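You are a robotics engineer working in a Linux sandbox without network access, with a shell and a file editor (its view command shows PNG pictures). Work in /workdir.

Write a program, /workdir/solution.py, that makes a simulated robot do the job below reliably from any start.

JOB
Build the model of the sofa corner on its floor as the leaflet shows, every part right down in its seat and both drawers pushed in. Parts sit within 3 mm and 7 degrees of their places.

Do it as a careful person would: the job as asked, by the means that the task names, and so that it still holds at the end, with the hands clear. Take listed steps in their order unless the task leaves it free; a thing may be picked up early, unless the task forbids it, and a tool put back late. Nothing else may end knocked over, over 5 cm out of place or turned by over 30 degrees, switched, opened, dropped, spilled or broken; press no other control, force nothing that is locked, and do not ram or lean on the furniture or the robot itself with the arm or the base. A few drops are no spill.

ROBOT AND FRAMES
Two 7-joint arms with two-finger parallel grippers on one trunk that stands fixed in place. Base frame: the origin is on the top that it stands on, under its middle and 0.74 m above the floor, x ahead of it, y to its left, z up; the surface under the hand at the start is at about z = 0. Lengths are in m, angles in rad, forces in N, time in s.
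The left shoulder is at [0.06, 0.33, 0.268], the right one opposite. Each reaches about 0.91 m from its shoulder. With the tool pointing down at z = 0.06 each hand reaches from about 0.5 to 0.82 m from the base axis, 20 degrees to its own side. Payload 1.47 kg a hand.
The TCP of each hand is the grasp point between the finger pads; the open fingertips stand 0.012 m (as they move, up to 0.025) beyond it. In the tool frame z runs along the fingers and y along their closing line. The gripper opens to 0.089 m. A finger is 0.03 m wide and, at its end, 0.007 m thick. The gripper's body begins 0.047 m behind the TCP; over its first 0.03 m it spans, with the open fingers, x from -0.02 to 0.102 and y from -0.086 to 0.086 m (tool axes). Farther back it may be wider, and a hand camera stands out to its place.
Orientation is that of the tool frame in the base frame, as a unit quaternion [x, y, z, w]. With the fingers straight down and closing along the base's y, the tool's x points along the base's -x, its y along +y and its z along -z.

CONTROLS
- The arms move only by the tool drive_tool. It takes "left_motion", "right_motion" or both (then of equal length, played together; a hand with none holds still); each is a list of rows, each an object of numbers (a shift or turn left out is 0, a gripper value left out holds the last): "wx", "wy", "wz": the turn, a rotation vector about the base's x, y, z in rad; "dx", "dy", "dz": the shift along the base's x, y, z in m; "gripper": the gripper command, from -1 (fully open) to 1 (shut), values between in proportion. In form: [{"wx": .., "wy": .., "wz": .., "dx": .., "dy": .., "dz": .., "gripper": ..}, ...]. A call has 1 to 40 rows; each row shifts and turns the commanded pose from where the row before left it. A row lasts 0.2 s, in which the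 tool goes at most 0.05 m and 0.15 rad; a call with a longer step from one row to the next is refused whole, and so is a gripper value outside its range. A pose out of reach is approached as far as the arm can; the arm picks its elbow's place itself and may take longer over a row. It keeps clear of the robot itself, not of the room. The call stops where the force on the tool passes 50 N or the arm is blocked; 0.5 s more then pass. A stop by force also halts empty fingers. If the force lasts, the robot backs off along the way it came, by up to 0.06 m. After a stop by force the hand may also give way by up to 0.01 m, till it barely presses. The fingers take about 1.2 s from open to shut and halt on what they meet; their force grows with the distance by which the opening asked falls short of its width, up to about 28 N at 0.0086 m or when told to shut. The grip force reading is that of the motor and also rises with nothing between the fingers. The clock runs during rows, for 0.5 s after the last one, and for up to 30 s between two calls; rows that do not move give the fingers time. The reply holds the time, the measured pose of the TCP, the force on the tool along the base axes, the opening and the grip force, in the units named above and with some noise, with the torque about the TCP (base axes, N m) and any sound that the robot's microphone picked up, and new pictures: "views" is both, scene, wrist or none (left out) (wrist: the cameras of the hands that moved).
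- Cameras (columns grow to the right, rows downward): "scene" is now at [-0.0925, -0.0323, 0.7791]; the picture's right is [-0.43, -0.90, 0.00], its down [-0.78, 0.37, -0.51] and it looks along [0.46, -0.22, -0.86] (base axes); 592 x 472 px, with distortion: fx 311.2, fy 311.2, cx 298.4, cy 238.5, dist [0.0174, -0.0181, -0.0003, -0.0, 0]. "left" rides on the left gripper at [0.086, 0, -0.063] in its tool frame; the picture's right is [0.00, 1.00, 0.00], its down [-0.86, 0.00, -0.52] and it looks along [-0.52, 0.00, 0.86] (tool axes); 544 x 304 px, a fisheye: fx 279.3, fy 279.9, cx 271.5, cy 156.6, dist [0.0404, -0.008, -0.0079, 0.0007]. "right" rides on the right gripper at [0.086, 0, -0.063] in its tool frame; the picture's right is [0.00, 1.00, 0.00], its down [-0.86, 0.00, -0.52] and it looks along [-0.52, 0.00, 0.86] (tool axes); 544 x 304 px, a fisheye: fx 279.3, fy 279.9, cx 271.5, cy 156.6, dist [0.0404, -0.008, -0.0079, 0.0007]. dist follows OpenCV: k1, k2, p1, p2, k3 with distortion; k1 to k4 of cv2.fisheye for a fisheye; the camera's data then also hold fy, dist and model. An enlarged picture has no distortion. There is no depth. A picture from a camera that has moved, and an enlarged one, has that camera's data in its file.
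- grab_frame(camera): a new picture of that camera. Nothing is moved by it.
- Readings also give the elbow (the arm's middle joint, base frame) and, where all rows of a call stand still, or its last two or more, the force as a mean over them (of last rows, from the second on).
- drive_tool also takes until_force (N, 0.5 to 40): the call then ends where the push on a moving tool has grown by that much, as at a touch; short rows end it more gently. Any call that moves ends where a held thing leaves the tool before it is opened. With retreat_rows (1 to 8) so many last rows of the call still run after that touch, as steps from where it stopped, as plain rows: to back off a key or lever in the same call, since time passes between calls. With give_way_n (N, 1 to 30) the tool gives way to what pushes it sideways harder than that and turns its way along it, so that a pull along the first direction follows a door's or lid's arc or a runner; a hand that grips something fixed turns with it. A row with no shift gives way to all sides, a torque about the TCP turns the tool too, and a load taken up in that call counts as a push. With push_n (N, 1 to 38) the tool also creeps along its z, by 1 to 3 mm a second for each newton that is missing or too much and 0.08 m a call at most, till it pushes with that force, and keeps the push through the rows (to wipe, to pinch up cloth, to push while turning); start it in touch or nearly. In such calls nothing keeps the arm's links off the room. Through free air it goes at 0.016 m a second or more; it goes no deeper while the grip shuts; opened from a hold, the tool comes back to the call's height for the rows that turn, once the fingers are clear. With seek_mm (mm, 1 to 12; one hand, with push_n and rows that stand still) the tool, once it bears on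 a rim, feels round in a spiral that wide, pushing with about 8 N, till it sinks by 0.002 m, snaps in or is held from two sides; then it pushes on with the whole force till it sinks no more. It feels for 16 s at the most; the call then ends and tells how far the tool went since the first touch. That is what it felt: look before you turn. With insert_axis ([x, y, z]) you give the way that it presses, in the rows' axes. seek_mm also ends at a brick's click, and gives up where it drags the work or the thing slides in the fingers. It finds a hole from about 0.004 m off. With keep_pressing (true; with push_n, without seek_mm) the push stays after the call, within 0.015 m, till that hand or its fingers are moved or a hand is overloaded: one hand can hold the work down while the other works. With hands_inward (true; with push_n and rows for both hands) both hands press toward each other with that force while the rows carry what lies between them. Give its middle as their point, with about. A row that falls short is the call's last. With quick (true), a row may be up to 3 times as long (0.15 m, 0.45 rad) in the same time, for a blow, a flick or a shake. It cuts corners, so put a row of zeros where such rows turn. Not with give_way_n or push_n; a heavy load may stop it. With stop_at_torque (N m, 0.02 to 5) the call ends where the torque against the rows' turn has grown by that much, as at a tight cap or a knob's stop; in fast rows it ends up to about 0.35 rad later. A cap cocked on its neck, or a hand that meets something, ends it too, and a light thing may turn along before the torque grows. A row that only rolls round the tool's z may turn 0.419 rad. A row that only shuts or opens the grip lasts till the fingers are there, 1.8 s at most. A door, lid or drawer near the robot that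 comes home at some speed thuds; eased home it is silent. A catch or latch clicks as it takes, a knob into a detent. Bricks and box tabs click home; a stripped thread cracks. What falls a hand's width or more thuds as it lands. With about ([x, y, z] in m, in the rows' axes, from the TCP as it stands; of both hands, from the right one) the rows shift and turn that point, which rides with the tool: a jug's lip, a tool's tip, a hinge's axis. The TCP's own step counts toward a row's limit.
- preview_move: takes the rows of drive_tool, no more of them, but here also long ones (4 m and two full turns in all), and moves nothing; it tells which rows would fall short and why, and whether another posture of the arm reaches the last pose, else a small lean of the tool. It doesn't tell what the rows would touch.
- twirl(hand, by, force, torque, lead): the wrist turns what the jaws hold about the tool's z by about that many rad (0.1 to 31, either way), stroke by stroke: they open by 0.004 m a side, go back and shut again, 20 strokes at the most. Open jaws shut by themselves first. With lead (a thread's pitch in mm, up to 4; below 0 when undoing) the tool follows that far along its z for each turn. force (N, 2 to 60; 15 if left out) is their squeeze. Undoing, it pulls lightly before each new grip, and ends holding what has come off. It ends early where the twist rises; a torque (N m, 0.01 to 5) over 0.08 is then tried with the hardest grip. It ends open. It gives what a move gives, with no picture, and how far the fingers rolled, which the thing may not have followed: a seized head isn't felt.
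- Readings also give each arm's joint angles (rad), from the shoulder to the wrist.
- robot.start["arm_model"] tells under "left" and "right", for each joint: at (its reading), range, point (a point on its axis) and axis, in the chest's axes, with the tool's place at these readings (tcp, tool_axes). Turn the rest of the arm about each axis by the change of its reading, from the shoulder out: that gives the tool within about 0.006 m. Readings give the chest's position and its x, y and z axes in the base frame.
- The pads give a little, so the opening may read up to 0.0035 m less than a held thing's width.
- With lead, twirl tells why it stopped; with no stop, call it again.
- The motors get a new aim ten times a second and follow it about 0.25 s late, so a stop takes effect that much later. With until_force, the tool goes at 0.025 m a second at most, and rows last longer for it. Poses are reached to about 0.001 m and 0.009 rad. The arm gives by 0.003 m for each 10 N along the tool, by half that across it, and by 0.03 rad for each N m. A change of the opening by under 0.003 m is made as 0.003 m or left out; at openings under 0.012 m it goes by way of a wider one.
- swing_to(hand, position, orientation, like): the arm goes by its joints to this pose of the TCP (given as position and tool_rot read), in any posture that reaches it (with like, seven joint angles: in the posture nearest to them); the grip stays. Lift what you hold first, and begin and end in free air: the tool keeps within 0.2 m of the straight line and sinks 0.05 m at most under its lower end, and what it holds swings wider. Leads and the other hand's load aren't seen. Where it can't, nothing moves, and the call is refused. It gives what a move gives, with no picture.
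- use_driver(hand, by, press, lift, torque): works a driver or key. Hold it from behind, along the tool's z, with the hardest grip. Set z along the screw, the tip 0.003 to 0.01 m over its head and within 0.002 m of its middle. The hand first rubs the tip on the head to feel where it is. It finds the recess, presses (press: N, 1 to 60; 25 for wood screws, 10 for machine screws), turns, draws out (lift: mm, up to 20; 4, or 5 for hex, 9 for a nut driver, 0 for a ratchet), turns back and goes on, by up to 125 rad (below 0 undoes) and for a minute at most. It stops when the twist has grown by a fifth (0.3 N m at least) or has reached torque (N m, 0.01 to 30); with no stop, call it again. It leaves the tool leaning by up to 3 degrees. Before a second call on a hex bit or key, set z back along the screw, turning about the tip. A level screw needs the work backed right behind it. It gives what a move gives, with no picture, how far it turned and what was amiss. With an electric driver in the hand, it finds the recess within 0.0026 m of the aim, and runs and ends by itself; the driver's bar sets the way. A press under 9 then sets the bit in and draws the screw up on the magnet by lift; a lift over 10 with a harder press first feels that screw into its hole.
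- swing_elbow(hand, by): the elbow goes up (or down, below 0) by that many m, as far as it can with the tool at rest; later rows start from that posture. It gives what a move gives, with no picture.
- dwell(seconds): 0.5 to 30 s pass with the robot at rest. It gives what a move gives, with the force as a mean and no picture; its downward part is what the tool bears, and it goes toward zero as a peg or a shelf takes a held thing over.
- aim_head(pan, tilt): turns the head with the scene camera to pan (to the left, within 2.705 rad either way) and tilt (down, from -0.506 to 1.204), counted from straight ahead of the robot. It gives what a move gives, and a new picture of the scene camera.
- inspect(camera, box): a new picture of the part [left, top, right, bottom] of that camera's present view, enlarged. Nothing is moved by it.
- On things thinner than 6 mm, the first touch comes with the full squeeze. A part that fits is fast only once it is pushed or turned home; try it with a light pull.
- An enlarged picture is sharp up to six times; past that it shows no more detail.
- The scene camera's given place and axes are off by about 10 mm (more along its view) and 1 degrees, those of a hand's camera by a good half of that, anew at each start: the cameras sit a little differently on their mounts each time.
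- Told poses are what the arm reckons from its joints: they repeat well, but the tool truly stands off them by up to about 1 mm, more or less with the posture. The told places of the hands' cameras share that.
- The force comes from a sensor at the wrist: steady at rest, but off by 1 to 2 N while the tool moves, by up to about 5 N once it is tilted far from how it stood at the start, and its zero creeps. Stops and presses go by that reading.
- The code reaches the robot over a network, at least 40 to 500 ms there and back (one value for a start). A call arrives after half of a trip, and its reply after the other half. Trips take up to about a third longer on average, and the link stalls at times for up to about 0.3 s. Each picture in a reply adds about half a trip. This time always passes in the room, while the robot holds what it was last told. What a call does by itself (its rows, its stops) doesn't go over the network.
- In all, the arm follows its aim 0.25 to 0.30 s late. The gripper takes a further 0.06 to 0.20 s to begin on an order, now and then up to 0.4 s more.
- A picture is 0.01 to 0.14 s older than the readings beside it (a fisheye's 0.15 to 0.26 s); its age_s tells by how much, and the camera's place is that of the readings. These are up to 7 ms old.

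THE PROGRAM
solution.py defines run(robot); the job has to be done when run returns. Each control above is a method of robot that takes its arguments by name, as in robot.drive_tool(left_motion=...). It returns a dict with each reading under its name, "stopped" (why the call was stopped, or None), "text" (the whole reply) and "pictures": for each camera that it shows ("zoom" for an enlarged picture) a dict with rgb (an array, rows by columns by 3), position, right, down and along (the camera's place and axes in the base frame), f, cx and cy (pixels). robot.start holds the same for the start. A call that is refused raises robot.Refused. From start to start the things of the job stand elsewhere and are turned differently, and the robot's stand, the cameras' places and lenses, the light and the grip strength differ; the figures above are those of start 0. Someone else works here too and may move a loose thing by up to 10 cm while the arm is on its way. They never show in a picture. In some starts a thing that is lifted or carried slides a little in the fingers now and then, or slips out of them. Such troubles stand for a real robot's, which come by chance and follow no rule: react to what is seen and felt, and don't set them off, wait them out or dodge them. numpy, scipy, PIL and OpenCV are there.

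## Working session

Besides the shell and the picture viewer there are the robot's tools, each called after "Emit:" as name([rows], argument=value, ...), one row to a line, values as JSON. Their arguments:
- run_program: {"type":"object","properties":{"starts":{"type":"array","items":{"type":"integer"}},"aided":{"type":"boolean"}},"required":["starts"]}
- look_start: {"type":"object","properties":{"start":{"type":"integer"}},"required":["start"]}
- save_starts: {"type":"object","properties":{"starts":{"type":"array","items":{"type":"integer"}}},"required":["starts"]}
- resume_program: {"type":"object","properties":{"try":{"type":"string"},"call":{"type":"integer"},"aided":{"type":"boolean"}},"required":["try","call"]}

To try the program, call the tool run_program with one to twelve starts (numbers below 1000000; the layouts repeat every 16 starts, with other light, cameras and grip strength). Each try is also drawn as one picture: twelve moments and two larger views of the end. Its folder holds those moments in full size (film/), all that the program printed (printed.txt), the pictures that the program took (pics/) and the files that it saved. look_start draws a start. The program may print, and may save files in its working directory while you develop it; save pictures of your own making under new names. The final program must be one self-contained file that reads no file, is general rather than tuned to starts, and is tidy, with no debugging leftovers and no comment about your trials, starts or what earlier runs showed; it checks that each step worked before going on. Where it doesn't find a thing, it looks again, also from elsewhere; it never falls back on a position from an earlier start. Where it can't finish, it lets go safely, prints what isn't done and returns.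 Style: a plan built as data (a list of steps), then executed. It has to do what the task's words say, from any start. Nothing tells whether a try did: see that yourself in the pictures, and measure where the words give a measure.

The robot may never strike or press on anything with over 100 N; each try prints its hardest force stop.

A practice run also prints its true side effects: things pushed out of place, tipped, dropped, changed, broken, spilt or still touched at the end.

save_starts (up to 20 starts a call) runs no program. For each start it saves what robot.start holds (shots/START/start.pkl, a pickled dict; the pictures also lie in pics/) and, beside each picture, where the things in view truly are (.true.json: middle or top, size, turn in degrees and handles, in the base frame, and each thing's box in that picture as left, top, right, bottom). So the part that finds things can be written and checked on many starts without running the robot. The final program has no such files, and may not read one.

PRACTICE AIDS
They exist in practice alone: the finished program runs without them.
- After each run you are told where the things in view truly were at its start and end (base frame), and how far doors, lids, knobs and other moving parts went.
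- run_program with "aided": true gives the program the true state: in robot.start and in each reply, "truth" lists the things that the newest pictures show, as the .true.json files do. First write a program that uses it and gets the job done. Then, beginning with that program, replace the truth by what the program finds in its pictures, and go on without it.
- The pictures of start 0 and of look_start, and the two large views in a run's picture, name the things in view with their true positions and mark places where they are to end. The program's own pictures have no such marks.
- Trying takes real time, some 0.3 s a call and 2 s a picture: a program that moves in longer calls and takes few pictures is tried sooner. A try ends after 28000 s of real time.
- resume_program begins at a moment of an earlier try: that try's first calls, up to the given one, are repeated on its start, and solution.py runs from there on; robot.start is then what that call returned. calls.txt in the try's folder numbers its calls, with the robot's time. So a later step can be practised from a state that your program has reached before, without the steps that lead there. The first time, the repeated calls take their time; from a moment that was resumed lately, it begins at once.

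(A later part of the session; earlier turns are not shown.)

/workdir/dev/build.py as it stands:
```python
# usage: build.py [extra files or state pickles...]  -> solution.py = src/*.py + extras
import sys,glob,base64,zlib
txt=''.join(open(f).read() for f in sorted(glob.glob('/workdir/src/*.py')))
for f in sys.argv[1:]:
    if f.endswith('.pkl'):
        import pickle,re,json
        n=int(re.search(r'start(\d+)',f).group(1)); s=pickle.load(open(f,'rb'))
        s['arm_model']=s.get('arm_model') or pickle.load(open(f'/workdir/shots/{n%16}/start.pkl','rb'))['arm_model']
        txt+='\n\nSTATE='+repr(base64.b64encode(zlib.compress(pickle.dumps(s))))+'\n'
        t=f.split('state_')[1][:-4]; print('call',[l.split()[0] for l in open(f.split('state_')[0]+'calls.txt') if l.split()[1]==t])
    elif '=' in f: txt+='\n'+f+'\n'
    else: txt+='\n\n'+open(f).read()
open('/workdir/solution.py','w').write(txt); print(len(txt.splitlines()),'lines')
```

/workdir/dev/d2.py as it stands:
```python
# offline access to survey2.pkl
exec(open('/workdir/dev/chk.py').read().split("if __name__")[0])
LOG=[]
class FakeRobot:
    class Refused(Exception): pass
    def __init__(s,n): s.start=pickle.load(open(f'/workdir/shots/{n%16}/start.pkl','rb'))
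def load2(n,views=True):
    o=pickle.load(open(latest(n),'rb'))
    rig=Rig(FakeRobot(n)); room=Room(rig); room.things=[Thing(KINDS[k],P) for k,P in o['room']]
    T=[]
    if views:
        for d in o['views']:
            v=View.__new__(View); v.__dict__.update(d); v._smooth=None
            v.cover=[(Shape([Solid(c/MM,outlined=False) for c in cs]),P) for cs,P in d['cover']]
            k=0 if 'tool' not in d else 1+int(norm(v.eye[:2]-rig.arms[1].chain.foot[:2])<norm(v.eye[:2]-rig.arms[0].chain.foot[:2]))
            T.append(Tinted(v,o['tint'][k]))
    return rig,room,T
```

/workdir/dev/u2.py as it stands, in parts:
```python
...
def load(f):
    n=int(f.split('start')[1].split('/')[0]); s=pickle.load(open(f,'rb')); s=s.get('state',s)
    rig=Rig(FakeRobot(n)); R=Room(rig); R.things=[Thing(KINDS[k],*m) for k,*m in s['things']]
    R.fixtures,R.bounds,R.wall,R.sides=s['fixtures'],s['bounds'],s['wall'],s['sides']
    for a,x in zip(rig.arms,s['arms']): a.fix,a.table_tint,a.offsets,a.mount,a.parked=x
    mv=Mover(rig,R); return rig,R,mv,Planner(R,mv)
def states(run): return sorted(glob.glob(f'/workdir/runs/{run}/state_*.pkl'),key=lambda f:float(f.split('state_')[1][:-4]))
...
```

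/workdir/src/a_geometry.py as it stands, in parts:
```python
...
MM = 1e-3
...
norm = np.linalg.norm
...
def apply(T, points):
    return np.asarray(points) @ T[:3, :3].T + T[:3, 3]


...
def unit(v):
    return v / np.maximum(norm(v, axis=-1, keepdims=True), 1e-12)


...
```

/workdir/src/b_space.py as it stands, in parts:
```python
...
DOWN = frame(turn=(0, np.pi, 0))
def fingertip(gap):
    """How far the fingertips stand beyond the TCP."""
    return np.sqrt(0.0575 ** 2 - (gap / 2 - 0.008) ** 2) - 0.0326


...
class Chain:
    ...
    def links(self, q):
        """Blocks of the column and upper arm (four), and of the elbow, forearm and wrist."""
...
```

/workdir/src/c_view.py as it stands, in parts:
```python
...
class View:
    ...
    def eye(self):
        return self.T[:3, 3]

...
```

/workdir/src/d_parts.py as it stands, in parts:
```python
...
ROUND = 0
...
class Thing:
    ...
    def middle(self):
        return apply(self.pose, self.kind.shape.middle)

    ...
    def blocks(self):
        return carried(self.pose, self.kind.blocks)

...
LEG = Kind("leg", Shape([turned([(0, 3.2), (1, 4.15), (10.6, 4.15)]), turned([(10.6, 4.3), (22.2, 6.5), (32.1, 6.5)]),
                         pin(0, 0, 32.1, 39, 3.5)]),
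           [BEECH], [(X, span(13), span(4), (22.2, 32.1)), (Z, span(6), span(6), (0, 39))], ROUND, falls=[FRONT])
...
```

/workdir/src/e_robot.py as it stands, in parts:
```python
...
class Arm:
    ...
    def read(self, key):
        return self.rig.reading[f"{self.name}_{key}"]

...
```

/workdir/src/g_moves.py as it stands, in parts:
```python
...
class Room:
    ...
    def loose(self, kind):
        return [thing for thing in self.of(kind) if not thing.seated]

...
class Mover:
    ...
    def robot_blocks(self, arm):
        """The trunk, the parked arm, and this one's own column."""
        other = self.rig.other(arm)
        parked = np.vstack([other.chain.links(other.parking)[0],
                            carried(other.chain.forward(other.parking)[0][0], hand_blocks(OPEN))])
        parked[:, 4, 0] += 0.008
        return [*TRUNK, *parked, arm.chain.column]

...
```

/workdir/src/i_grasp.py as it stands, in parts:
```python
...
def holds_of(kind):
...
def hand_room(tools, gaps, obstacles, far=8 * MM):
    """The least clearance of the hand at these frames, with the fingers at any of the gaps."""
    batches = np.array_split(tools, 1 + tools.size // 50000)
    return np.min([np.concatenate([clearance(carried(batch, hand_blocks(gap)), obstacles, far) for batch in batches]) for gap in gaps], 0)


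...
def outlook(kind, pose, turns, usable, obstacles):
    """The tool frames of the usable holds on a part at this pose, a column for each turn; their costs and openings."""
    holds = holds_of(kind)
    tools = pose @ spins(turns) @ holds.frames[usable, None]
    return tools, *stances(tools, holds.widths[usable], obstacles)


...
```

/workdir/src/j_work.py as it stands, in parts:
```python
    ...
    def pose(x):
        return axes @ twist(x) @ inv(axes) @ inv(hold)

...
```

```bash
cd /workdir && cat src/e_robot.py && cat dev/x7.py dev/x10.py
```

```text
# ---------------------------------------------------------------------------
# The robot: arms, cameras and head
# ---------------------------------------------------------------------------

ROW_KEYS = ("dx", "dy", "dz", "wx", "wy", "wz")
CAMERA_PLACE = (0.086, 0.0, -0.063)
PARK_BEARING = 1.4
TRUNK = [capsule((0, 0, -0.05), (0, 0, 0.08), 0.052), block((-120, 66), (-26, 26), (40, 130), 5),
         capsule((0, 0, 0.1), (-0.135, 0, 0.6), 0.04)]


class Trouble(Exception):
    """Something went otherwise than planned. blame lists the stances, as (arm, tool frame), at which it did."""

    def __init__(self, what, blame=()):
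        super().__init__(what)
        self.blame = list(blame)


class Refusal(Trouble):
    """The robot would not carry out a call."""


class Disturbed(Trouble):
    """What is built may have been moved."""


class Lost(Trouble):
    """A part is not where it was thought to be."""

    def __init__(self, thing, how, blame=()):
        super().__init__(f"the {thing.kind.name} {how}", blame)
        self.thing = thing


def step_between(a, b):
    return np.r_[b[:3, 3] - a[:3, 3], turn_of(b @ inv(a))]


def stepped(T, step):
    return frame(T[:3, 3] + step[:3], Rotation.from_rotvec(step[3:]).as_matrix() @ T[:3, :3])


def as_rows(frames):
    return [dict(zip(ROW_KEYS, map(float, step_between(a, b)))) for a, b in zip(frames, frames[1:])]


def paced(frames, pace):
    """Frames along the same way, spaced so that no row is longer than pace."""
    steps = np.array([step_between(a, b) for a, b in zip(frames, frames[1:])])
    rows = np.maximum(norm(steps[:, :3], axis=1) / pace, norm(steps[:, 3:], axis=1) / 0.13)
    marks = np.r_[0, np.cumsum(rows + 1e-9)]
    places = np.interp(np.linspace(0, marks[-1], int(np.ceil(marks[-1])) + 1), marks, np.arange(len(marks)))
    index = np.minimum(places.astype(int), len(steps) - 1)
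    return [stepped(frames[i], (place - i) * steps[i]) for i, place in zip(index, places)]


def box_around(view, pixel, width, height):
    """A box of pixels about this one that lies within the picture."""
    half = np.minimum(np.array([width, height]) / 2, view.size / 2)
    middle = np.clip(pixel, half, view.size - half)
    return [int(round(v)) for v in (*(middle - half), *(middle + half))]


class Arm:
    """One arm with its hand and camera. aim is the tool frame that it was last told."""

    def __init__(self, rig, name):
        start = rig.robot.start
        self.rig, self.name = rig, name
        self.chain = Chain(start["arm_model"][name], frame(start["chest position"], np.array(start["chest axes"]).T))
        self.parking = self.chain.poised(np.sign(self.chain.foot[1]) * PARK_BEARING)
        self.parked = False
        self.aim = self.tool
        self.lens = View(start["pictures"][name])
        self.mount = frame(CAMERA_PLACE, (inv(self.tool) @ self.lens.told)[:3, :3])
        self.fix, self.table_tint = np.eye(4), None
        self.offsets = []
        self.centres = [0.0]    # where on the closing line the camera has seen the middles of gripped parts

    def read(self, key):
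        return self.rig.reading[f"{self.name}_{key}"]

    @property
    def tool(self):
        return frame(self.read("position"), Rotation.from_quat(self.read("tool_rot")).as_matrix())

    @property
    def q(self):
        return np.array(self.read("joint angles"))

    @property
    def gap(self):
        return self.read("finger_gap")

    @property
    def force(self):
        return np.array(self.read("ft_force"))

    def play(self, rows, **options):
        """Run rows; returns why they were stopped, if they were."""
        self.parked = False
        stopped = self.rig.call("drive_tool", **{f"{self.name}_motion": rows}, **options)["stopped"]
        for row in rows:
            self.aim = stepped(self.aim, np.array([row.get(key, 0.0) for key in ROW_KEYS]))
        lag = step_between(self.aim, self.tool)
        astray = stopped or "push_n" in options or norm(lag[:3]) > 3 * MM or norm(lag[3:]) > 0.03
        self.aim = stepped(self.aim, lag * (1.0 if astray else 0.2))
        return stopped

    def drive(self, *stretches, pace=0.045, rest=1, grip=None, **options):
        """Go along stretches of tool frames, with a halt between them; returns why it stopped short, if it did."""
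        rows, at = [], self.aim
        for stretch in stretches:
            frames = paced([at, *np.reshape(stretch, (-1, 4, 4))], pace)
            if np.abs(frames[-1] - at).max() > 1e-4:
                rows += [{}] * bool(rows) + as_rows(frames)
            at = frames[-1]
        rows += [{}] * max(rest, not rows)
        if grip is not None:
            rows[0] = {**rows[0], "gripper": float(np.clip(1 - 2 * grip / OPEN, -1, 1))}
        for first in range(0, len(rows), 40):
            stopped = self.play(rows[first:first + 40], **options)
            if stopped:
                return stopped
        return None

    def set_gap(self, gap):
        self.play([{"gripper": float(np.clip(1 - 2 * gap / OPEN, -1, 1))}])

    def can_follow(self, frames):
        """Whether the robot itself finds this way open."""
        reply = self.rig.call("preview_move", **{f"{self.name}_motion": as_rows([self.aim, *frames])})
        if "fall short" in reply["text"]: say("preview", reply["text"][:400].replace("\n", "|"))
        return "fall short" not in reply["text"]

    def swing(self, posture, splits=2):
        """Go to a posture by the joints, in shorter swings where the robot finds no way for a long one."""
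        T = self.chain.forward(posture)[0][0]
        self.parked = False
        try:
            stopped = self.rig.call("swing_to", hand=self.name, position=T[:3, 3].tolist(), like=posture.tolist(),
                                    orientation=Rotation.from_matrix(T[:3, :3]).as_quat().tolist())["stopped"]
        except Refusal:
            if not splits:
                raise
            self.swing(self.chain.poised((self.q[0] + posture[0]) / 2 * self.chain.sense, (self.q[6] + posture[6]) / 2), splits - 1)
            return self.swing(posture, splits - 1)
        self.aim = self.tool
        if stopped:
            raise Trouble(f"the {self.name} arm was stopped: {stopped}")

    def camera(self, tool):
        return tool @ self.mount @ self.fix

    def picture(self, middle, radius):
        """An enlarged picture from the hand that takes in a ball about this point."""
        local = apply(inv(self.camera(self.tool)), middle)
        width = np.clip(2 * self.lens.focal[0] * radius / norm(local), self.lens.size[0] / 6, self.lens.size[0] / 1.5)
        box = box_around(self.lens, self.lens.pixel(local), width, 40)
        picture = self.rig.call("inspect", camera=self.name, box=box)["pictures"]["zoom"]
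        self.offsets.append(picture["position"] - apply(self.tool, CAMERA_PLACE))
        view = View({**picture, "position": picture["position"] - np.mean(self.offsets, 0)}, self.fix)
        view.tool = view.told @ inv(self.mount)
        view.cover = [(Shape([box_with_margin(r) for r in finger_ranges(self.gap)]), view.tool)]
        view.bounds[:, 1] = np.clip(view.centre[1] + view.focal[1] * np.array((-0.78, 0.68)), 0, view.size[1] - 1)
        return view

    def wide_picture(self):
        return self.picture(apply(self.camera(self.tool), (0, 0, 0.4)), 1.0)


def box_with_margin(ranges):
    x, y, z = np.array(ranges, float)
    return box(x + (-1, 1), y + (-0.3, 0.3), z + (-1, 0))


class Rig:
    """The robot and its newest readings."""

    def __init__(self, robot):
        self.robot, self.reading = robot, robot.start
        self.arms = [Arm(self, "left"), Arm(self, "right")]
        self.head = View(robot.start["pictures"]["scene"])
        self.head_fix, self.table_tint = np.eye(4), None

    def call(self, control, **arguments):
        try:
            reply = getattr(self.robot, control)(**arguments)
        except self.robot.Refused as refusal:
            raise Refusal(f"{control} was refused: {refusal}") from refusal
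        if "left_position" in reply:
            self.reading = reply
        return reply

    def other(self, arm):
        return self.arms[arm is self.arms[0]]

    def turn_head(self, pan, tilt):
        self.head = View(self.call("aim_head", pan=pan, tilt=tilt)["pictures"]["scene"], self.head_fix)
        return self.head

    def picture(self, middle, zoom):
        """An enlarged picture from the head."""
        box = box_around(self.head, self.head.project(middle), *self.head.size / zoom)
        return View(self.call("inspect", camera="scene", box=box)["pictures"]["zoom"], self.head_fix)
import pickle,time,base64,zlib
LOG=[]
np.set_printoptions(precision=2,suppress=True,linewidth=170)
OUT=open('log.txt','w')
def say(*a):
    OUT.write(' '.join(f'{x:.2f}' if isinstance(x,float) else str(x) for x in a)+'\n'); OUT.flush()
SHOTS=[0]; TRUTH=[None]; BUILDER=[None]
def show(tag,view,things):
    im=view.rgb[...,::-1].copy()
    for t in things:
        e=Edges(view,t.kind.shape,inv(view.T)@t.pose,0.001)
        for p,k in zip(e.pixels,e.kind): cv2.circle(im,tuple(map(int,np.round(p))),1,[(0,0,255),(255,0,0),(0,255,0)][k],-1)
    SHOTS[0]+=1; name=f's{SHOTS[0]:03d}_{tag}_{things[0].kind.name.replace(" ","") if things else ""}'
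    cv2.imwrite(name+'.jpg',im[::-1,::-1])
    pickle.dump(dict(view=dict({n:x for n,x in view.__dict__.items() if n not in('cover','_smooth')},cover=[([s.corners for s in sh.solids],P) for sh,P in view.cover]),
        things=[(t.kind.name,t.pose) for t in things],room=[(t.kind.name,t.pose) for t in ROOM[0].things],state=state_of(BUILDER[0])),open(name+'.pkl','wb'))
ROOM=[None]
T0=time.time()
def clock(): return round(time.time()-T0)
def describe(c):
    def tilt(T): return np.copysign(np.arccos(np.clip(-T[2,2],-1,1)),T[2,0])/DEG
    return f'{c.arm.name[0].upper()} from {(c.thing.middle*1e3).round()} w{c.width*1e3:.0f} t{tilt(c.grasp):.0f}/{tilt(c.landing@c.hold):.0f} m{(c.opening-c.width)*500:.0f}/{(c.release-c.width)*500:.0f} h{(apply(c.hold,(0,0,fingertip(c.width)))*1e3).round().astype(int).tolist()} so{norm(c.standoff)*1e3:.0f}'
def finish(b):
    fl=b.room.floor
    b.rig.turn_head(float(np.arctan2(fl.middle[1],0.45)),HEAD_TILT); v=b.rig.picture(fl.middle+0.03*UP,4)
    cv2.imwrite('final.jpg',v.rgb[...,::-1])
    pickle.dump([(t.kind.name,t.pose,t.seated) for t in b.room.things],open('room.pkl','wb'))
    say('floor pose',fl.pose[:3,3]*1e3,yaw_of(fl.pose)/DEG); print(clock(),'s')
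def state_of(b):
    R=b.room
    return dict(things=[(t.kind.name,t.pose,t.seated,t.doubt,t.fallen) for t in R.things],fixtures=R.fixtures,bounds=R.bounds,wall=R.wall,sides=R.sides,
        done={n:R.things.index(t) for n,t in b.done.items() if t in R.things},lost=[R.things.index(t) for t in b.lost if t in R.things],
        arms=[(a.fix,a.table_tint,a.offsets[:40],a.mount,a.parked) for a in b.rig.arms],head=(b.rig.head_fix,b.rig.table_tint),time=b.rig.reading['time_s'],truth=TRUTH[0],arm_model=b.rig.robot.start['arm_model'])
def restore(b,s):
    kinds={k.name:k for k in list(globals().values()) if isinstance(k,Kind)}; R=b.room
    R.things[:]=[Thing(kinds[k],*more) for k,*more in s['things']]
    R.fixtures,R.bounds,R.wall,R.sides=s['fixtures'],s['bounds'],s['wall'],s['sides']
    b.done={n:R.things[i] for n,i in s['done'].items()}; b.lost=[R.things[i] for i in s['lost']]
    for a,x in zip(b.rig.arms,s['arms']): a.fix,a.table_tint,a.offsets,a.mount,a.parked=x
    b.rig.head_fix,b.rig.table_tint=s['head']
def mark(b,step):
    BUILDER[0]=b; t=b.rig.reading['time_s']
    say('==',step.name,'t',t,clock())
    if b.worker.carry is None: pickle.dump(state_of(b),open(f'state_{t:.1f}.pkl','wb'))
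_call=Rig.call
def call(self,control,**a):
    r=_call(self,control,**a)
    if r.get('truth'): TRUTH[0]=r['truth']
    return r
Rig.call=call
_ready=Builder.get_ready
def get_ready(self):
    BUILDER[0]=self
    if 'STATE' in globals(): restore(self,pickle.loads(zlib.decompress(base64.b64decode(STATE))))
    else: _ready(self)
Builder.get_ready=get_ready
class Proxy:
    def __init__(s,robot):
        s.r=robot; s.start=dict(robot.start); s.start['arm_model']=pickle.loads(zlib.decompress(base64.b64decode(STATE)))['arm_model']
        s.start['pictures']={c:robot.grab_frame(camera=c)['pictures'][c] for c in ('scene','left','right')}
        s.start.update({k:v for k,v in robot.dwell(seconds=0.5).items() if k!='pictures'})
    def __getattr__(s,n): return getattr(s.r,n)
_init=Builder.__init__
Builder.__init__=lambda self,robot:_init(self,Proxy(robot) if 'STATE' in globals() else robot)
# deliberate drops
DROPS=dict(p=0.4,window=0.0,rng=None,done=set())
_bring=Worker.bring
def bring(self,carry):
    b=BUILDER[0]; arm=carry.arm; step=CURRENT[0]
    if DROPS['rng'] is None: DROPS['rng']=np.random.default_rng(int(b.rig.robot.start['pictures']['scene']['rgb'].sum()))
    rng=DROPS['rng']; p=DROPS.get(carry.thing.kind.name,DROPS['p'])
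    if step in DROPS['done'] or rng.random()>p:
        DROPS['done'].add(step); return _bring(self,carry)
    DROPS['done'].add(step)
    load=(carry.thing,inv(carry.hold)); goal=shifted(carry.landing,carry.standoff)@carry.hold
    path=next((p for p,_ in self.mover.routes(arm,arm.aim,arm.q,goal,carry.width,load)[:6] if arm.can_follow(p[1:])),None)
    if path is None: return _bring(self,carry)
    if rng.random()<0.4:
        k=int(rng.integers(10,30)); arm.drive(path[:7],path[6:k],rest=0); how=f'across {k}'
    else:
        arm.drive(raised(arm.aim,rng.uniform(0.06,0.11)),rest=0); how='lift'
    obst=self.mover.obstacles(arm,[carry.thing])
    for _ in range(8):
        a=rng.uniform(0,6.28); ang=rng.uniform(0.1,0.7)
        T=frame(arm.aim[:3,3],Rotation.from_rotvec(ang*np.array([np.cos(a),np.sin(a),0])).as_matrix()@arm.aim[:3,:3])
        if clearance(carried(T,hand_blocks(OPEN)),obst)>0.012 and clearance(carried(T@load[1],carry.thing.kind.bulk),obst)>0.004 and self.mover.line(arm,arm.aim,arm.q,T) is not None and arm.can_follow([T]):
            arm.drive(T,rest=0); how+=f' tilt {ang/DEG:.0f}'; break
    arm.set_gap(min(carry.width+0.03,OPEN)); arm.play([{}]*3)
    say('DROP',carry.thing.kind.name,how); print('DROP',step,how)
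    check_hold(carry)
Worker.bring=bring
CURRENT=[None]
_do=Builder.do
def do(self,step):
    CURRENT[0]=step.name
    needs={BASE:[LEG],TOP:[TRESTLE]}.get(step.kind,[])+[step.carrier]
    if any(s.kind in needs and s.name not in self.done for s in PLAN): return
    try: _do(self,step)
    except Unfinished as e:
        print('GAVE UP',step.name,e); say('GAVEUP',step.name,e); self.lost.clear()
        try: self.worker.free_hand()
        except Trouble: pass
Builder.do=do
ROUNDS=1
```

```bash
cd /workdir && sed -n 95,181p src/c_view.py && grep -n "^def \|^class \|    def " src/b_space.py src/a_geometry.py && sed -n '/^def hand_blocks/,/^class Chain/p' src/b_space.py && cat dev/sh.py dev/q7.py | head -70
```

```text
            tint = norm(slope - shade[..., None] * unit(colour), axis=2)
            self.strength = np.hypot(shade, 4 * tint)
            self.strength[self.kind == HOLE] = np.maximum(shade[self.kind == HOLE], 0)

    def moved(self, local):
        """How far the points go along their normals (pixels) with the shape at another place."""
        return dot(self.view.pixel(apply(local, self.points)) - self.pixels, self.normal)

    def peaks(self, width):
        """Per point the best edge near the contour: its offset and how distinct it is (0 to 1)."""
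        s = self.strength
        crest = (s[:, 1:-1] >= s[:, :-2]) & (s[:, 1:-1] > s[:, 2:])
        merit = crest * distinct(s[:, 1:-1]) * np.exp(-0.5 * (self.offsets[1:-1] / width) ** 2)
        rows, best = np.arange(len(s)), merit.argmax(1) + 1
        left, top, right = s[rows, best - 1], s[rows, best], s[rows, best + 1]
        fine = 0.5 * (right - left) / np.maximum(2 * top - left - right, 1e-9)
        return self.offsets[best] + np.clip(fine, -0.5, 0.5), distinct(top) * (merit.max(1) > 0)

    def ridge(self, blur):
        """The edge strength less its surroundings, smoothed by so many pixels."""
        s = distinct(self.strength).astype(np.float32)
        wide = [cv2.GaussianBlur(s, (2 * int(3 * w) + 1, 1), w, borderType=cv2.BORDER_REPLICATE)
                for w in (blur, 3 * blur + 3)]
        return wide[0] - 0.7 * wide[1]


def distinct(strength):
    return strength ** 2 / (strength ** 2 + 0.016 ** 2)


@dataclass
class Fit:
    x: np.ndarray
    match: float            # share of the contour that lies on an edge of the picture
    seen: float             # share of the contour that is in view
    spread: np.ndarray      # standard error of x
    evidence: float = 0.0   # length of the contour that lies on edges, less that which doesn't (m)


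def fit(views, shape, place, x, slack, cover=(), search=None, widths=(1.2, 0.7, 0.4, 0.3, 0.3)):
    """Find the numbers x for which the shape at place(view, x), in the camera's frame, lies on the edges.

    slack tells how far each number may be off, search gives a grid of steps to try first.
    """
    x, slack = np.array(x, float), np.array(slack, float)
    prior = x.copy()

    def linear(reach):
        edges = [Edges(v, shape, place(v, x), reach, cover) for v in views]
        edges = [e for e in edges if len(e.points) > 5]
        rates = [np.stack([e.moved(place(e.view, x + 1e-4 * d)) for d in np.eye(len(x))], 1) / 1e-4 for e in edges]
        return edges, rates

    if search is not None:
        steps, reach, blur = search
        merit = -0.002 * ((steps / slack) ** 2).sum(1)
        edges, rates = linear(reach)
        for e, rate in zip(edges, rates):
            at = np.clip(np.round(steps @ rate.T - e.offsets[0]), 0, len(e.offsets) - 1).astype(int)
            values = e.ridge(max(1.0, blur * e.scale))[np.arange(len(rate)), at]
            merit += values @ e.share / e.share.sum() / len(edges)
        x += steps[merit.argmax()]
    result = Fit(x, 0.0, 0.0, slack)
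    for width in widths:
        edges, rates = linear(3 * width * MM)
        if not edges:
            return Fit(x, 0.0, 0.0, slack)
        soft = np.concatenate([np.full(len(e.points), max(width * MM * e.scale, 1.0)) for e in edges])
        found = [e.peaks(max(width * MM * e.scale, 1.0)) for e in edges]
        offset, clear = (np.concatenate(c) for c in zip(*found))
        share, rate = np.concatenate([e.share for e in edges]), np.vstack(rates)
        step = np.zeros(len(x))
        for _ in range(4):
            weight = 0.3 * share * clear / (1 + ((offset - rate @ step) / (0.7 * soft)) ** 2) ** 2
            hold = (rate.T * weight) @ rate + np.diag(slack ** -2.0)
            step = np.linalg.solve(hold, (rate.T * weight) @ offset + (prior - x) / slack ** 2)
        x = x + step
        on = clear * (np.abs(offset - rate @ step) < 0.5 + soft)
        length = np.concatenate([e.share * e.step for e in edges])
        result = Fit(x, on @ share / share.sum(), max(e.seen for e in edges), np.sqrt(np.diag(inv(hold))), (2 * on - 1) @ length)
    return result


def grid(*axes):
    """All steps for a search, from (range either way, spacing) for each number."""
    ticks = [np.arange(-round(r / s), round(r / s) + 1) * s for r, s in axes]
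    return np.stack(np.meshgrid(*ticks, indexing="ij"), -1).reshape(-1, len(axes))
src/b_space.py:8:def block(x, y, z, radius=0.0):
src/b_space.py:14:def capsule(a, b, radius):
src/b_space.py:19:def carried(T, blocks):
src/b_space.py:27:def as_cover(blocks):
src/b_space.py:35:def nearest(blocks, points):
src/b_space.py:42:def clearance(blocks, others, far=0.03):
src/b_space.py:74:def fingertip(gap):
src/b_space.py:79:def finger_ranges(gap):
src/b_space.py:87:def hand_blocks(gap):
src/b_space.py:98:class Chain:
src/b_space.py:101:    def __init__(self, model, chest):
src/b_space.py:113:    def forward(self, q):
src/b_space.py:127:    def solve(self, goals, q, rounds):
src/b_space.py:138:    def follow(self, paths, q):
src/b_space.py:148:    def leeway(self, q):
src/b_space.py:151:    def poised(self, bearing, roll=0.0):
src/b_space.py:155:    def above(self, tools):
src/b_space.py:163:    def links(self, q):
src/a_geometry.py:23:def frame(position=(0, 0, 0), turn=(0, 0, 0)):
src/a_geometry.py:31:def upright(x, y, z=0.0, yaw=0.0):
src/a_geometry.py:35:def twist(v):
src/a_geometry.py:39:def turn_of(T):
src/a_geometry.py:43:def yaw_of(T):
src/a_geometry.py:47:def apply(T, points):
src/a_geometry.py:51:def shifted(T, step):
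src/a_geometry.py:55:def raised(T, height):
src/a_geometry.py:59:def unit(v):
src/a_geometry.py:63:def dot(a, b):
src/a_geometry.py:67:def wrap(angle):
src/a_geometry.py:78:class Solid:
src/a_geometry.py:81:    def __init__(self, points, creases=True, outlined=True):
src/a_geometry.py:95:    def blocks(self, eye, ends):
src/a_geometry.py:104:def box(x, y, z, rounded=0.0, **looks):
src/a_geometry.py:115:def circle(x, y, z, radius, sides=32):
src/a_geometry.py:120:def rectangle(x, y, z, width, depth):
src/a_geometry.py:124:def turned(profile, x=0.0, y=0.0, sides=32, creases=False, **looks):
src/a_geometry.py:129:def span(size, middle=0.0):
src/a_geometry.py:133:class Shape:
src/a_geometry.py:136:    def __init__(self, solids, holes=(), marks=()):
src/a_geometry.py:151:    def blocks(self, eye, ends):
src/a_geometry.py:160:    def contour(self, eye, step):
def hand_blocks(gap):
    """Fingers, knuckles, body and camera in the tool frame."""
    return np.array([block(*ranges) for ranges in finger_ranges(gap)] + [
        block((-9, 9), span(0.78 * gap / MM + 105), (-105, fingertip(gap) / MM - 55), 8),
        block((-21, 30), (-50.5, 50.5), (-105, -46.5), 6),
        block((-40, 40), (-55, 55), (-160, -75), 25),
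        block((-62, -30), (-25, 25), (-115, -72), 5),
        capsule((0.03, 0, -0.13), (0.08, 0, -0.075), 0.01),
        block((66, 106), (-21, 21), (-84, -43), 4)])


class Chain:
# load debug shots
exec(open('/workdir/dev/d2.py').read())
def shot(f):
    o=pickle.load(open(f,'rb')); d=o['view']
    v=View.__new__(View); v.__dict__.update(d); v._smooth=None
    v.cover=[(Shape([Solid(c/MM,outlined=False) for c in cs]),P) for cs,P in d['cover']]
    return v,[Thing(KINDS[k],P) for k,P in o['things']],[Thing(KINDS[k],P) for k,P in o['room']]
def shots(run,pat): return sorted(glob.glob(f'/workdir/runs/{run}/s*{pat}*.pkl'))
exec(open('/workdir/dev/sh.py').read())
def say(*a): print(*a)
def tinted_of(fs,n):
    out=[]
    for f in fs:
        v,th,room=shot(f); out.append(v)
    fl=[t for t in room if t.kind is FLOOR][0]
    tint=table_tint(out,fl.pose)
    rig=Rig(FakeRobot(n)); R=Room(rig); R.things=room
    return [Tinted(v,tint) for v in out],R
if __name__=='__main__':
    T,R=tinted_of(shots('021_start2','again')[:3],2)
    t0=time.time(); 
    for t in discover(LEG,1,T,R,True): print(t.middle*1e3,t.pose[2,:3],yaw_of(t.pose)/DEG,t.info)
    print(time.time()-t0,[(round(m,2),(t.middle*1e3).round()) for m,t in LOG[-1][1]])
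```

```bash
cd /workdir && cat dev/u2.py; echo ----; cat dev/u3.py; echo ----; cat dev/p1.py; ls runs/035_start28 | grep again | head -20; ls runs/035_start18 | grep -i "again\|after_lamp"; ls runs/035_start20 | grep again
```

```text
exec(open('/workdir/dev/p1.py').read().split("if __n"+"ame__")[0])
def target(room,name):
    st=next(s for s in PLAN if s.name==name); car=room.of(st.carrier)[0]
    return st,Target(car.pose@frame(np.array(st.seat)*MM),st.kind.turns,car.pose[:3,:3]@np.array(st.travel)*MM)
import resource
def rss(): return resource.getrusage(resource.RUSAGE_SELF).ru_maxrss//1024
def load(f):
    n=int(f.split('start')[1].split('/')[0]); s=pickle.load(open(f,'rb')); s=s.get('state',s)
    rig=Rig(FakeRobot(n)); R=Room(rig); R.things=[Thing(KINDS[k],*m) for k,*m in s['things']]
    R.fixtures,R.bounds,R.wall,R.sides=s['fixtures'],s['bounds'],s['wall'],s['sides']
    for a,x in zip(rig.arms,s['arms']): a.fix,a.table_tint,a.offsets,a.mount,a.parked=x
    mv=Mover(rig,R); return rig,R,mv,Planner(R,mv)
def states(run): return sorted(glob.glob(f'/workdir/runs/{run}/state_*.pkl'),key=lambda f:float(f.split('state_')[1][:-4]))
if __name__=="__main__" and len(sys.argv)==1 and sys.argv[0].endswith("u2.py"):
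    print('start',rss())
    for k in STOCK:
        if k.grips: print(k.name,len(holds_of(k).costs),rss(),end='; ')
    rig,room,mv,pl=load(states('035_start17')[-1]); st,tg=target(room,'front right leg')
    th=room.loose(LEG)[0]; t0=time.time(); c=pl.carry(th,tg); print(c and desc(c),rss(),time.time()-t0)
    if not c: c=pl.detour(th,tg); print(c and desc(c),rss(),time.time()-t0)
----
exec(open('/workdir/dev/u2.py').read())
rig,room,mv,pl=load(states('035_start26')[-1]); st,tg=target(room,'front right leg')
th=(room.loose(LEG))[0]; print(th.middle,th.pose[:3,2])
H=holds_of(LEG); every=np.arange(len(H.costs))
tools,costs,op=outlook(LEG,th.pose,ROUND,every,room.blocks([th])[1:])
print('stances',np.isfinite(costs).sum())
for bold in (0,1):
  pl.begin(bold)
  for arm in rig.arms:
    ok=np.isfinite(costs); r=hand_room(tools[ok],[0.025],mv.robot_blocks(arm),0.03); print(arm.name,'room to robot max',r.max(),(r>pl.berth).sum())
    c=pl.reach_costs(arm,tools,costs,op,H.groups)[0]; print('  reach',np.isfinite(c).sum(), c.min())
    if np.isfinite(c).any():
        for k in np.argsort(c.ravel())[:200:40]:
            i,j=np.unravel_index(k,c.shape); print('    ',round(tilt(tools[i,j])),tools[i,j][:3,2].round(2),c[i,j].round(2))
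  so=pl.stopovers(th,tg,2); print('stopovers',len(so))
  for place,direct in so[:3]:
    print(place.pose[:3,3].round(2),place.pose[2,2].round(1),direct)
    for k,c in zip(range(4),pl.options(th,place)):
        q=pl.reach_grasp(c); print('     ',desc(c),q is not None, q is not None and pl.reach_landing(c,q))
print('sweeps',len(pl.sweeps(th)))
----
# offline planning of the whole job
exec(open('/workdir/dev/d2.py').read())
def setup(n):
    rig=Rig(FakeRobot(n)); room=Room(rig); room.things=[Thing(KINDS[k],P) for k,P in pickle.load(open(f'/workdir/dev/set/room{n}.pkl','rb'))]
    room.add_wall(room.of(LEAFLET)[0]); room.fence()
    for a in rig.arms: a.table_tint=0
    mv=Mover(rig,room); return rig,room,mv,Planner(room,mv)
def tilt(T):
    return np.copysign(np.arccos(np.clip(-T[2,2],-1,1)),T[2,0])/DEG
def desc(c):
    return f'{c.arm.name[0].upper()} w{c.width*1e3:.0f} t{tilt(c.grasp):.0f}/{tilt(c.landing@c.hold):.0f} m{(c.opening-c.width)*500:.0f}/{(c.release-c.width)*500:.0f} h{apply(c.hold,(0,0,fingertip(c.width))).__mul__(1e3).round().astype(int).tolist()} so{norm(c.standoff)*1e3:.0f}'
if __name__=='__main__':
  verbose='v' in sys.argv
  for n in [int(a) for a in sys.argv[1:] if a!='v']:
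    rig,room,mv,pl=setup(n); placed=[]; t0=time.time(); out=[]
    for st in PLAN:
        car=room.of(st.carrier)[0]; t1=time.time()
        tg=Target(car.pose@frame(np.array(st.seat)*MM),st.kind.turns,car.pose[:3,:3]@np.array(st.travel)*MM)
        cands=[t for t in room.of(st.kind) if t not in placed]; c=None; how=''
        for th in cands:
            c=pl.carry(th,tg)
            if c: break
        if not c:
            for th in cands:
                d=pl.detour(th,tg)
                if d: how=f"DETOUR {th.middle[:2].round(2)} {desc(d)} to {d.landing[:2,3].round(2)} "; th.pose=d.landing; c=pl.carry(th,tg); break
        if not c and not how:
            for th in cands:
                d=pl.shove(th)
                if d: how=f"DRAG {th.middle[:2].round(3)} {desc(d)} to {d.landing[:2,3].round(3)} "; th.pose=d.landing; c=pl.carry(th,tg); break
        if not c: how+=f'FAIL {th.middle[:2].round(3)}'; th.pose=tg.pose
        else: how+=desc(c); th.pose=c.landing
        placed.append(th)
        odd=not c or 'DETOUR' in how or ' t0/0 m9' not in how.replace('-0','0')
        if verbose or odd: print('  ',n,st.name,how,f'{time.time()-t1:.1f}s')
    print(n,'done',round(time.time()-t0),'s')
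s053_againtrestle_lampshade.jpg
s053_againtrestle_lampshade.pkl
s054_againtrestle_lampshade.jpg
s054_againtrestle_lampshade.pkl
s055_againtrestle_lampshade.jpg
s055_againtrestle_lampshade.pkl
s056_againtrestle_lampshade.jpg
s056_againtrestle_lampshade.pkl
s057_againtrestle_lampshade.jpg
s057_againtrestle_lampshade.pkl
s058_againtrestle_lampshade.jpg
s058_againtrestle_lampshade.pkl
s059_againtrestle_lampshade.jpg
s059_againtrestle_lampshade.pkl
s060_againtrestle_lampshade.jpg
s060_againtrestle_lampshade.pkl
s061_againtrestle_lampshade.jpg
s061_againtrestle_lampshade.pkl
s063_againtrestle_trestle.jpg
s063_againtrestle_trestle.pkl
s048_againtrestle_lampstand.jpg
s048_againtrestle_lampstand.pkl
s049_againtrestle_lampstand.jpg
s049_againtrestle_lampstand.pkl
s050_againtrestle_lampstand.jpg
s050_againtrestle_lampstand.pkl
s065_after_lampstand.jpg
s065_after_lampstand.pkl
s069_after_lampshade.jpg
s069_after_lampshade.pkl
s070_againlampshade_lampshade.jpg
s070_againlampshade_lampshade.pkl
s071_againlampshade_lampshade.jpg
s071_againlampshade_lampshade.pkl
s072_againlampshade_lampshade.jpg
s072_againlampshade_lampshade.pkl
s087_after_lampshade.jpg
s087_after_lampshade.pkl
s088_againlampshade_lampshade.jpg
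s088_againlampshade_lampshade.pkl
s089_againlampshade_lampshade.jpg
s089_againlampshade_lampshade.pkl
s090_againlampshade_lampshade.jpg
s090_againlampshade_lampshade.pkl
s094_after_lampshade.jpg
s094_after_lampshade.pkl
s095_againlampshade_vase.jpg
s095_againlampshade_vase.pkl
s096_againlampshade_vase.jpg
s096_againlampshade_vase.pkl
s097_againlampshade_vase.jpg
s097_againlampshade_vase.pkl
s018_againbase_base.jpg
s018_againbase_base.pkl
s019_againbase_base.jpg
s019_againbase_base.pkl
s020_againbase_base.jpg
s020_againbase_base.pkl
s090_againdrawer_legrack.jpg
s090_againdrawer_legrack.pkl
s091_againdrawer_legrack.jpg
s091_againdrawer_legrack.pkl
s092_againdrawer_legrack.jpg
s092_againdrawer_legrack.pkl
```

```bash
cd /workdir && python dev/build.py dev/x7.py >/dev/null; time python dev/u3.py 2>&1 | tail -30; python - <<'E'
exec(open('/workdir/dev/u2.py').read().split('if __name__=="__main__" and')[0])
rig,room,mv,pl=load(states('035_start26')[-1])
fl=room.floor; print(apply(fl.pose,np.array([(-150,-140,0),(210,-140,0),(210,80,0),(-150,80,0)])*MM).round(3))
for t in room.things:
    if norm(t.middle[:2]-(0.15,-0.3))<0.25: print(t.kind.name,t.middle.round(3),t.pose[:3,2].round(2))
print(rig.arms[1].chain.column.round(3)); print(rig.arms[1].chain.links(rig.arms[1].parking)[0].round(3)[:,[0,4]])
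E
ls runs/035_start26 | grep -v "^state\|^s[0-9]" 
```

```text
[ 0.15 -0.3   0.01] [0.87 0.47 0.11]
stances 3
left room to robot max 0.006664897986074392 0
  reach 0 inf
right room to robot max 0.006664897986074392 0
  reach 0 inf
stopovers 0
left room to robot max 0.006664897986074392 0
  reach 0 inf
right room to robot max 0.006664897986074392 0
  reach 0 inf
stopovers 0
sweeps 7
[[ 0.2  -0.07  0.  ]
 [ 0.2  -0.43  0.  ]
 [ 0.42 -0.43  0.  ]
 [ 0.42 -0.07  0.  ]]
floor [ 0.31 -0.25  0.01] [0. 0. 1.]
trestle [ 0.12 -0.4   0.03] [0. 0. 1.]
leg [ 0.36 -0.29  0.04] [0. 0. 1.]
leg [ 0.32 -0.15  0.04] [0. 0. 1.]
leg [ 0.15 -0.29  0.01] [0.87 0.47 0.11]
[[ 0.06 -0.33  0.13]
 [ 0.    0.    0.13]
 [ 0.   -0.    0.  ]
 [ 0.   -0.    0.  ]
 [ 0.06  0.    0.  ]]
[[[ 0.06 -0.33  0.13]
  [ 0.06  0.    0.  ]]

 [[ 0.14 -0.31  0.33]
  [ 0.06  0.    0.  ]]

 [[ 0.1  -0.32  0.27]
  [ 0.06  0.    0.  ]]

 [[ 0.06 -0.32  0.41]
  [ 0.05  0.    0.  ]]

 [[ 0.02 -0.36  0.56]
  [ 0.05  0.    0.  ]]

 [[ 0.01 -0.44  0.59]
  [ 0.05  0.    0.  ]]

 [[ 0.11 -0.6   0.6 ]
  [ 0.05  0.    0.  ]]

 [[ 0.12 -0.7   0.58]
  [ 0.05  0.    0.  ]]

 [[ 0.14 -0.77  0.54]
  [ 0.04  0.    0.  ]]]
calls.txt
film
film.png
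final.jpg
log.txt
pics
printed.txt
room.pkl
solution.py
real	0m34.772s
user	0m33.387s
sys	0m0.948s
```

```bash
cd /workdir && ls runs/035_start26/film | head -20; python - <<'E'
import cv2
im=cv2.imread('/workdir/runs/035_start26/film.png'); print(im.shape)
E
```

```text
00_0s.png
01_35s.png
02_73s.png
03_111s.png
04_137s.png
05_182s.png
06_262s.png
07_362s.png
08_522s.png
09_664s.png
10_830s.png
11_931s.png
(1000, 1280, 3)
```

Emit:
look_start(start=10)

```text
time_s: 0.0
left_position: [0.462, -0.0248, 0.2885]
left_tool_rot: [0.0, 1.0, 0.0, 0.0]
left_ft_force: [0.0, 0.0, 0.0]
left_ft_torque: [0.0, 0.0, 0.0]
left_finger_gap: 0.0888
left_grip_force: 0.1
left_joint angles: [0.651, 0.199, 0.08, 1.623, -0.016, 1.321, -2.407]
left_elbow: [0.144, 0.26, 0.545]
right_position: [0.0684, -0.7306, 0.2883]
right_tool_rot: [-0.001, 1.0, 0.0, 0.0]
right_ft_force: [0.0, 0.0, 0.0]
right_ft_torque: [0.0, 0.0, 0.0]
right_finger_gap: 0.0888
right_grip_force: 0.0
right_joint angles: [-1.562, -0.264, 0.012, 2.14, 0.003, 1.264, 1.588]
right_elbow: [0.06, -0.3052, 0.565]
chest position: [0.0, 0.0, 0.2679]
chest axes: [[1.0, 0.0, 0.0], [0.0, 1.0, 0.0], [0.0, 0.0, 1.0]]
head pan, tilt: [-0.513, 1.089]
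pictures: runs/036_start10/pics/000_scene.png, runs/036_start10/pics/000_right.png, runs/036_start10/pics/000_left.png
```

View /workdir/runs/036_start10/pics/000_scene.png

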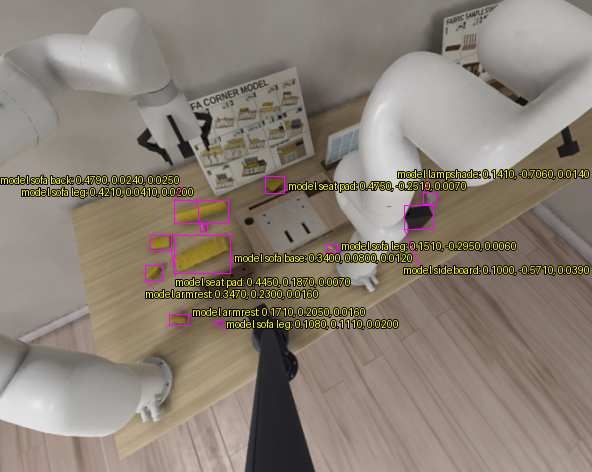

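```bash
cd /workdir && cat > dev/v1.py <<'E'
exec(open('/workdir/dev/u2.py').read().split('if __name__=="__main__" and')[0])
rig,room,mv,pl=load(states('035_start26')[-1]); th=room.loose(LEG)[0]
L=rig.arms[0]; obst=room.blocks([th]); rb=mv.robot_blocks(L)
H=holds_of(LEG); every=np.arange(len(H.costs))
tools,costs,op=outlook(LEG,th.pose,ROUND,every,obst[1:])
for i,j in np.argwhere(np.isfinite(costs)):
    T=tools[i,j]; print('z',T[:3,2].round(2),'x',T[:3,0].round(2),[round(float(hand_room(T[None],[op[i,j]],[b],0.05)[0])*1e3) for b in rb])
rng=np.random.default_rng(0)
# shove stances: tip near the leg, random orientation
N=60000
z=unit(np.array([0,0,-1.0]))
R=Rotation.from_rotvec(np.c_[rng.uniform(-0.9,0.9,(N,2)),np.zeros(N)])*Rotation.from_rotvec(np.c_[np.zeros((N,2)),rng.uniform(0,6.3,N)])
T=np.tile(np.eye(4),(N,1,1)); T[:,:3,:3]=R.as_matrix()@DOWN[:3,:3]
for name,p in (('mid-y',(0.158,-0.312)),('end',(0.172,-0.303)),('+y',(0.145,-0.278)),('top',(0.157,-0.291))):
    T[:,:3,3]=0
    tips=apply(T[:,None],np.array([(x,y,fingertip(0)) for x in(-0.015,0.015) for y in (-0.007,0.007)])) if False else np.einsum('nij,kj->nki',T[:,:3,:3],np.array([(x,y,fingertip(0)) for x in(-0.015,0.015) for y in (-0.007,0.007)]))
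    low=tips[np.arange(N),tips[...,2].argmin(1)]
    T[:,:3,3]=np.r_[p,0.004+0.013*(name=='top')]-low
    a=hand_room(T,[0.0],[b for b in obst],0.01); ok=a>2.5*MM
    r=hand_room(T[ok],[0.0],rb,0.05); k=np.argsort(-r)[:3]
    print(name,ok.sum(),r[k].round(3),[(t[:3,2].round(2),t[:3,0].round(2)) for t in T[ok][k[:1]]], (r>0.021).sum())
E
python dev/v1.py
```

```text
z [-0.13 -0.07 -0.99] x [ 0.87  0.47 -0.15] [50, 50, 50, 3, 24, 24, 50, 50, 50, 50, 50, 50, 50, 50, 50, 50, 50, 50, 50, 50, 50, 50, 50, 50, 50]
z [-0.13 -0.07 -0.99] x [ 0.87  0.47 -0.15] [50, 50, 50, 5, 25, 25, 50, 50, 50, 50, 50, 50, 50, 50, 50, 50, 50, 50, 50, 50, 50, 50, 50, 50, 50]
z [-0.13 -0.07 -0.99] x [ 0.87  0.47 -0.15] [50, 50, 50, 7, 26, 26, 50, 50, 50, 50, 50, 50, 50, 50, 50, 50, 50, 50, 50, 50, 50, 50, 50, 50, 50]
mid-y 1355 [0.02 0.02 0.02] [(array([-0.08, -0.62, -0.78]), array([ 0.97, -0.23,  0.09]))] 5
end 2127 [0.02 0.02 0.02] [(array([-0.39, -0.14, -0.91]), array([ 0.8 , -0.55, -0.26]))] 67
+y 4383 [0.03 0.03 0.03] [(array([ 0.3 , -0.75, -0.59]), array([0.95, 0.3 , 0.11]))] 392
top 8583 [0.04 0.04 0.04] [(array([ 0.06, -0.74, -0.67]), array([1.  , 0.03, 0.06]))] 1685
```

```bash
cd /workdir && python - <<'E'
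import glob,re,collections
car=collections.Counter(); sl=collections.Counter(); per=[]
for f in sorted(glob.glob('runs/*/log.txt')):
    L=open(f).read().split('\n'); kind=None; n=0; c=0
    if any(l.startswith('DROP') for l in L): continue
    for l in L:
        if l.startswith('look '): kind=' '.join(l.split('[')[0].split()[1:])
        if l.startswith('grip '): car[kind]+=1; c+=1
        if l.startswith('slip '): sl[kind]+=1; n+=1
    if c>12: per.append((f.split('/')[1],c,n))
print({k:(sl[k],car[k]) for k in car}); print(' '.join(f'{a}:{n}' for a,c,n in per))
E
```

```text
{'leg': (1, 144), 'base': (0, 30), 'pad': (7, 80), 'back': (2, 32), 'armrest': (3, 74), 'trestle': (1, 55), 'table top': (1, 21), 'lamp stand': (1, 24), 'lampshade': (0, 23), 'sideboard': (0, 19), 'vase': (0, 17), 'window': (0, 20), 'drawer': (1, 39)}
021_start0:0 021_start9:0 022_start0:0 022_start2:0 022_start4:0 022_start9:0 027_start1:2 027_start3:0 027_start5:0 027_start6:2 027_start8:3 029_start11:1 029_start12:2 029_start13:0 029_start14:0 029_start15:0 029_start7:0 035_start16:1 035_start18:0 035_start19:3 035_start20:0 035_start22:2 035_start23:1 035_start24:0 035_start28:0 035_start30:0
```

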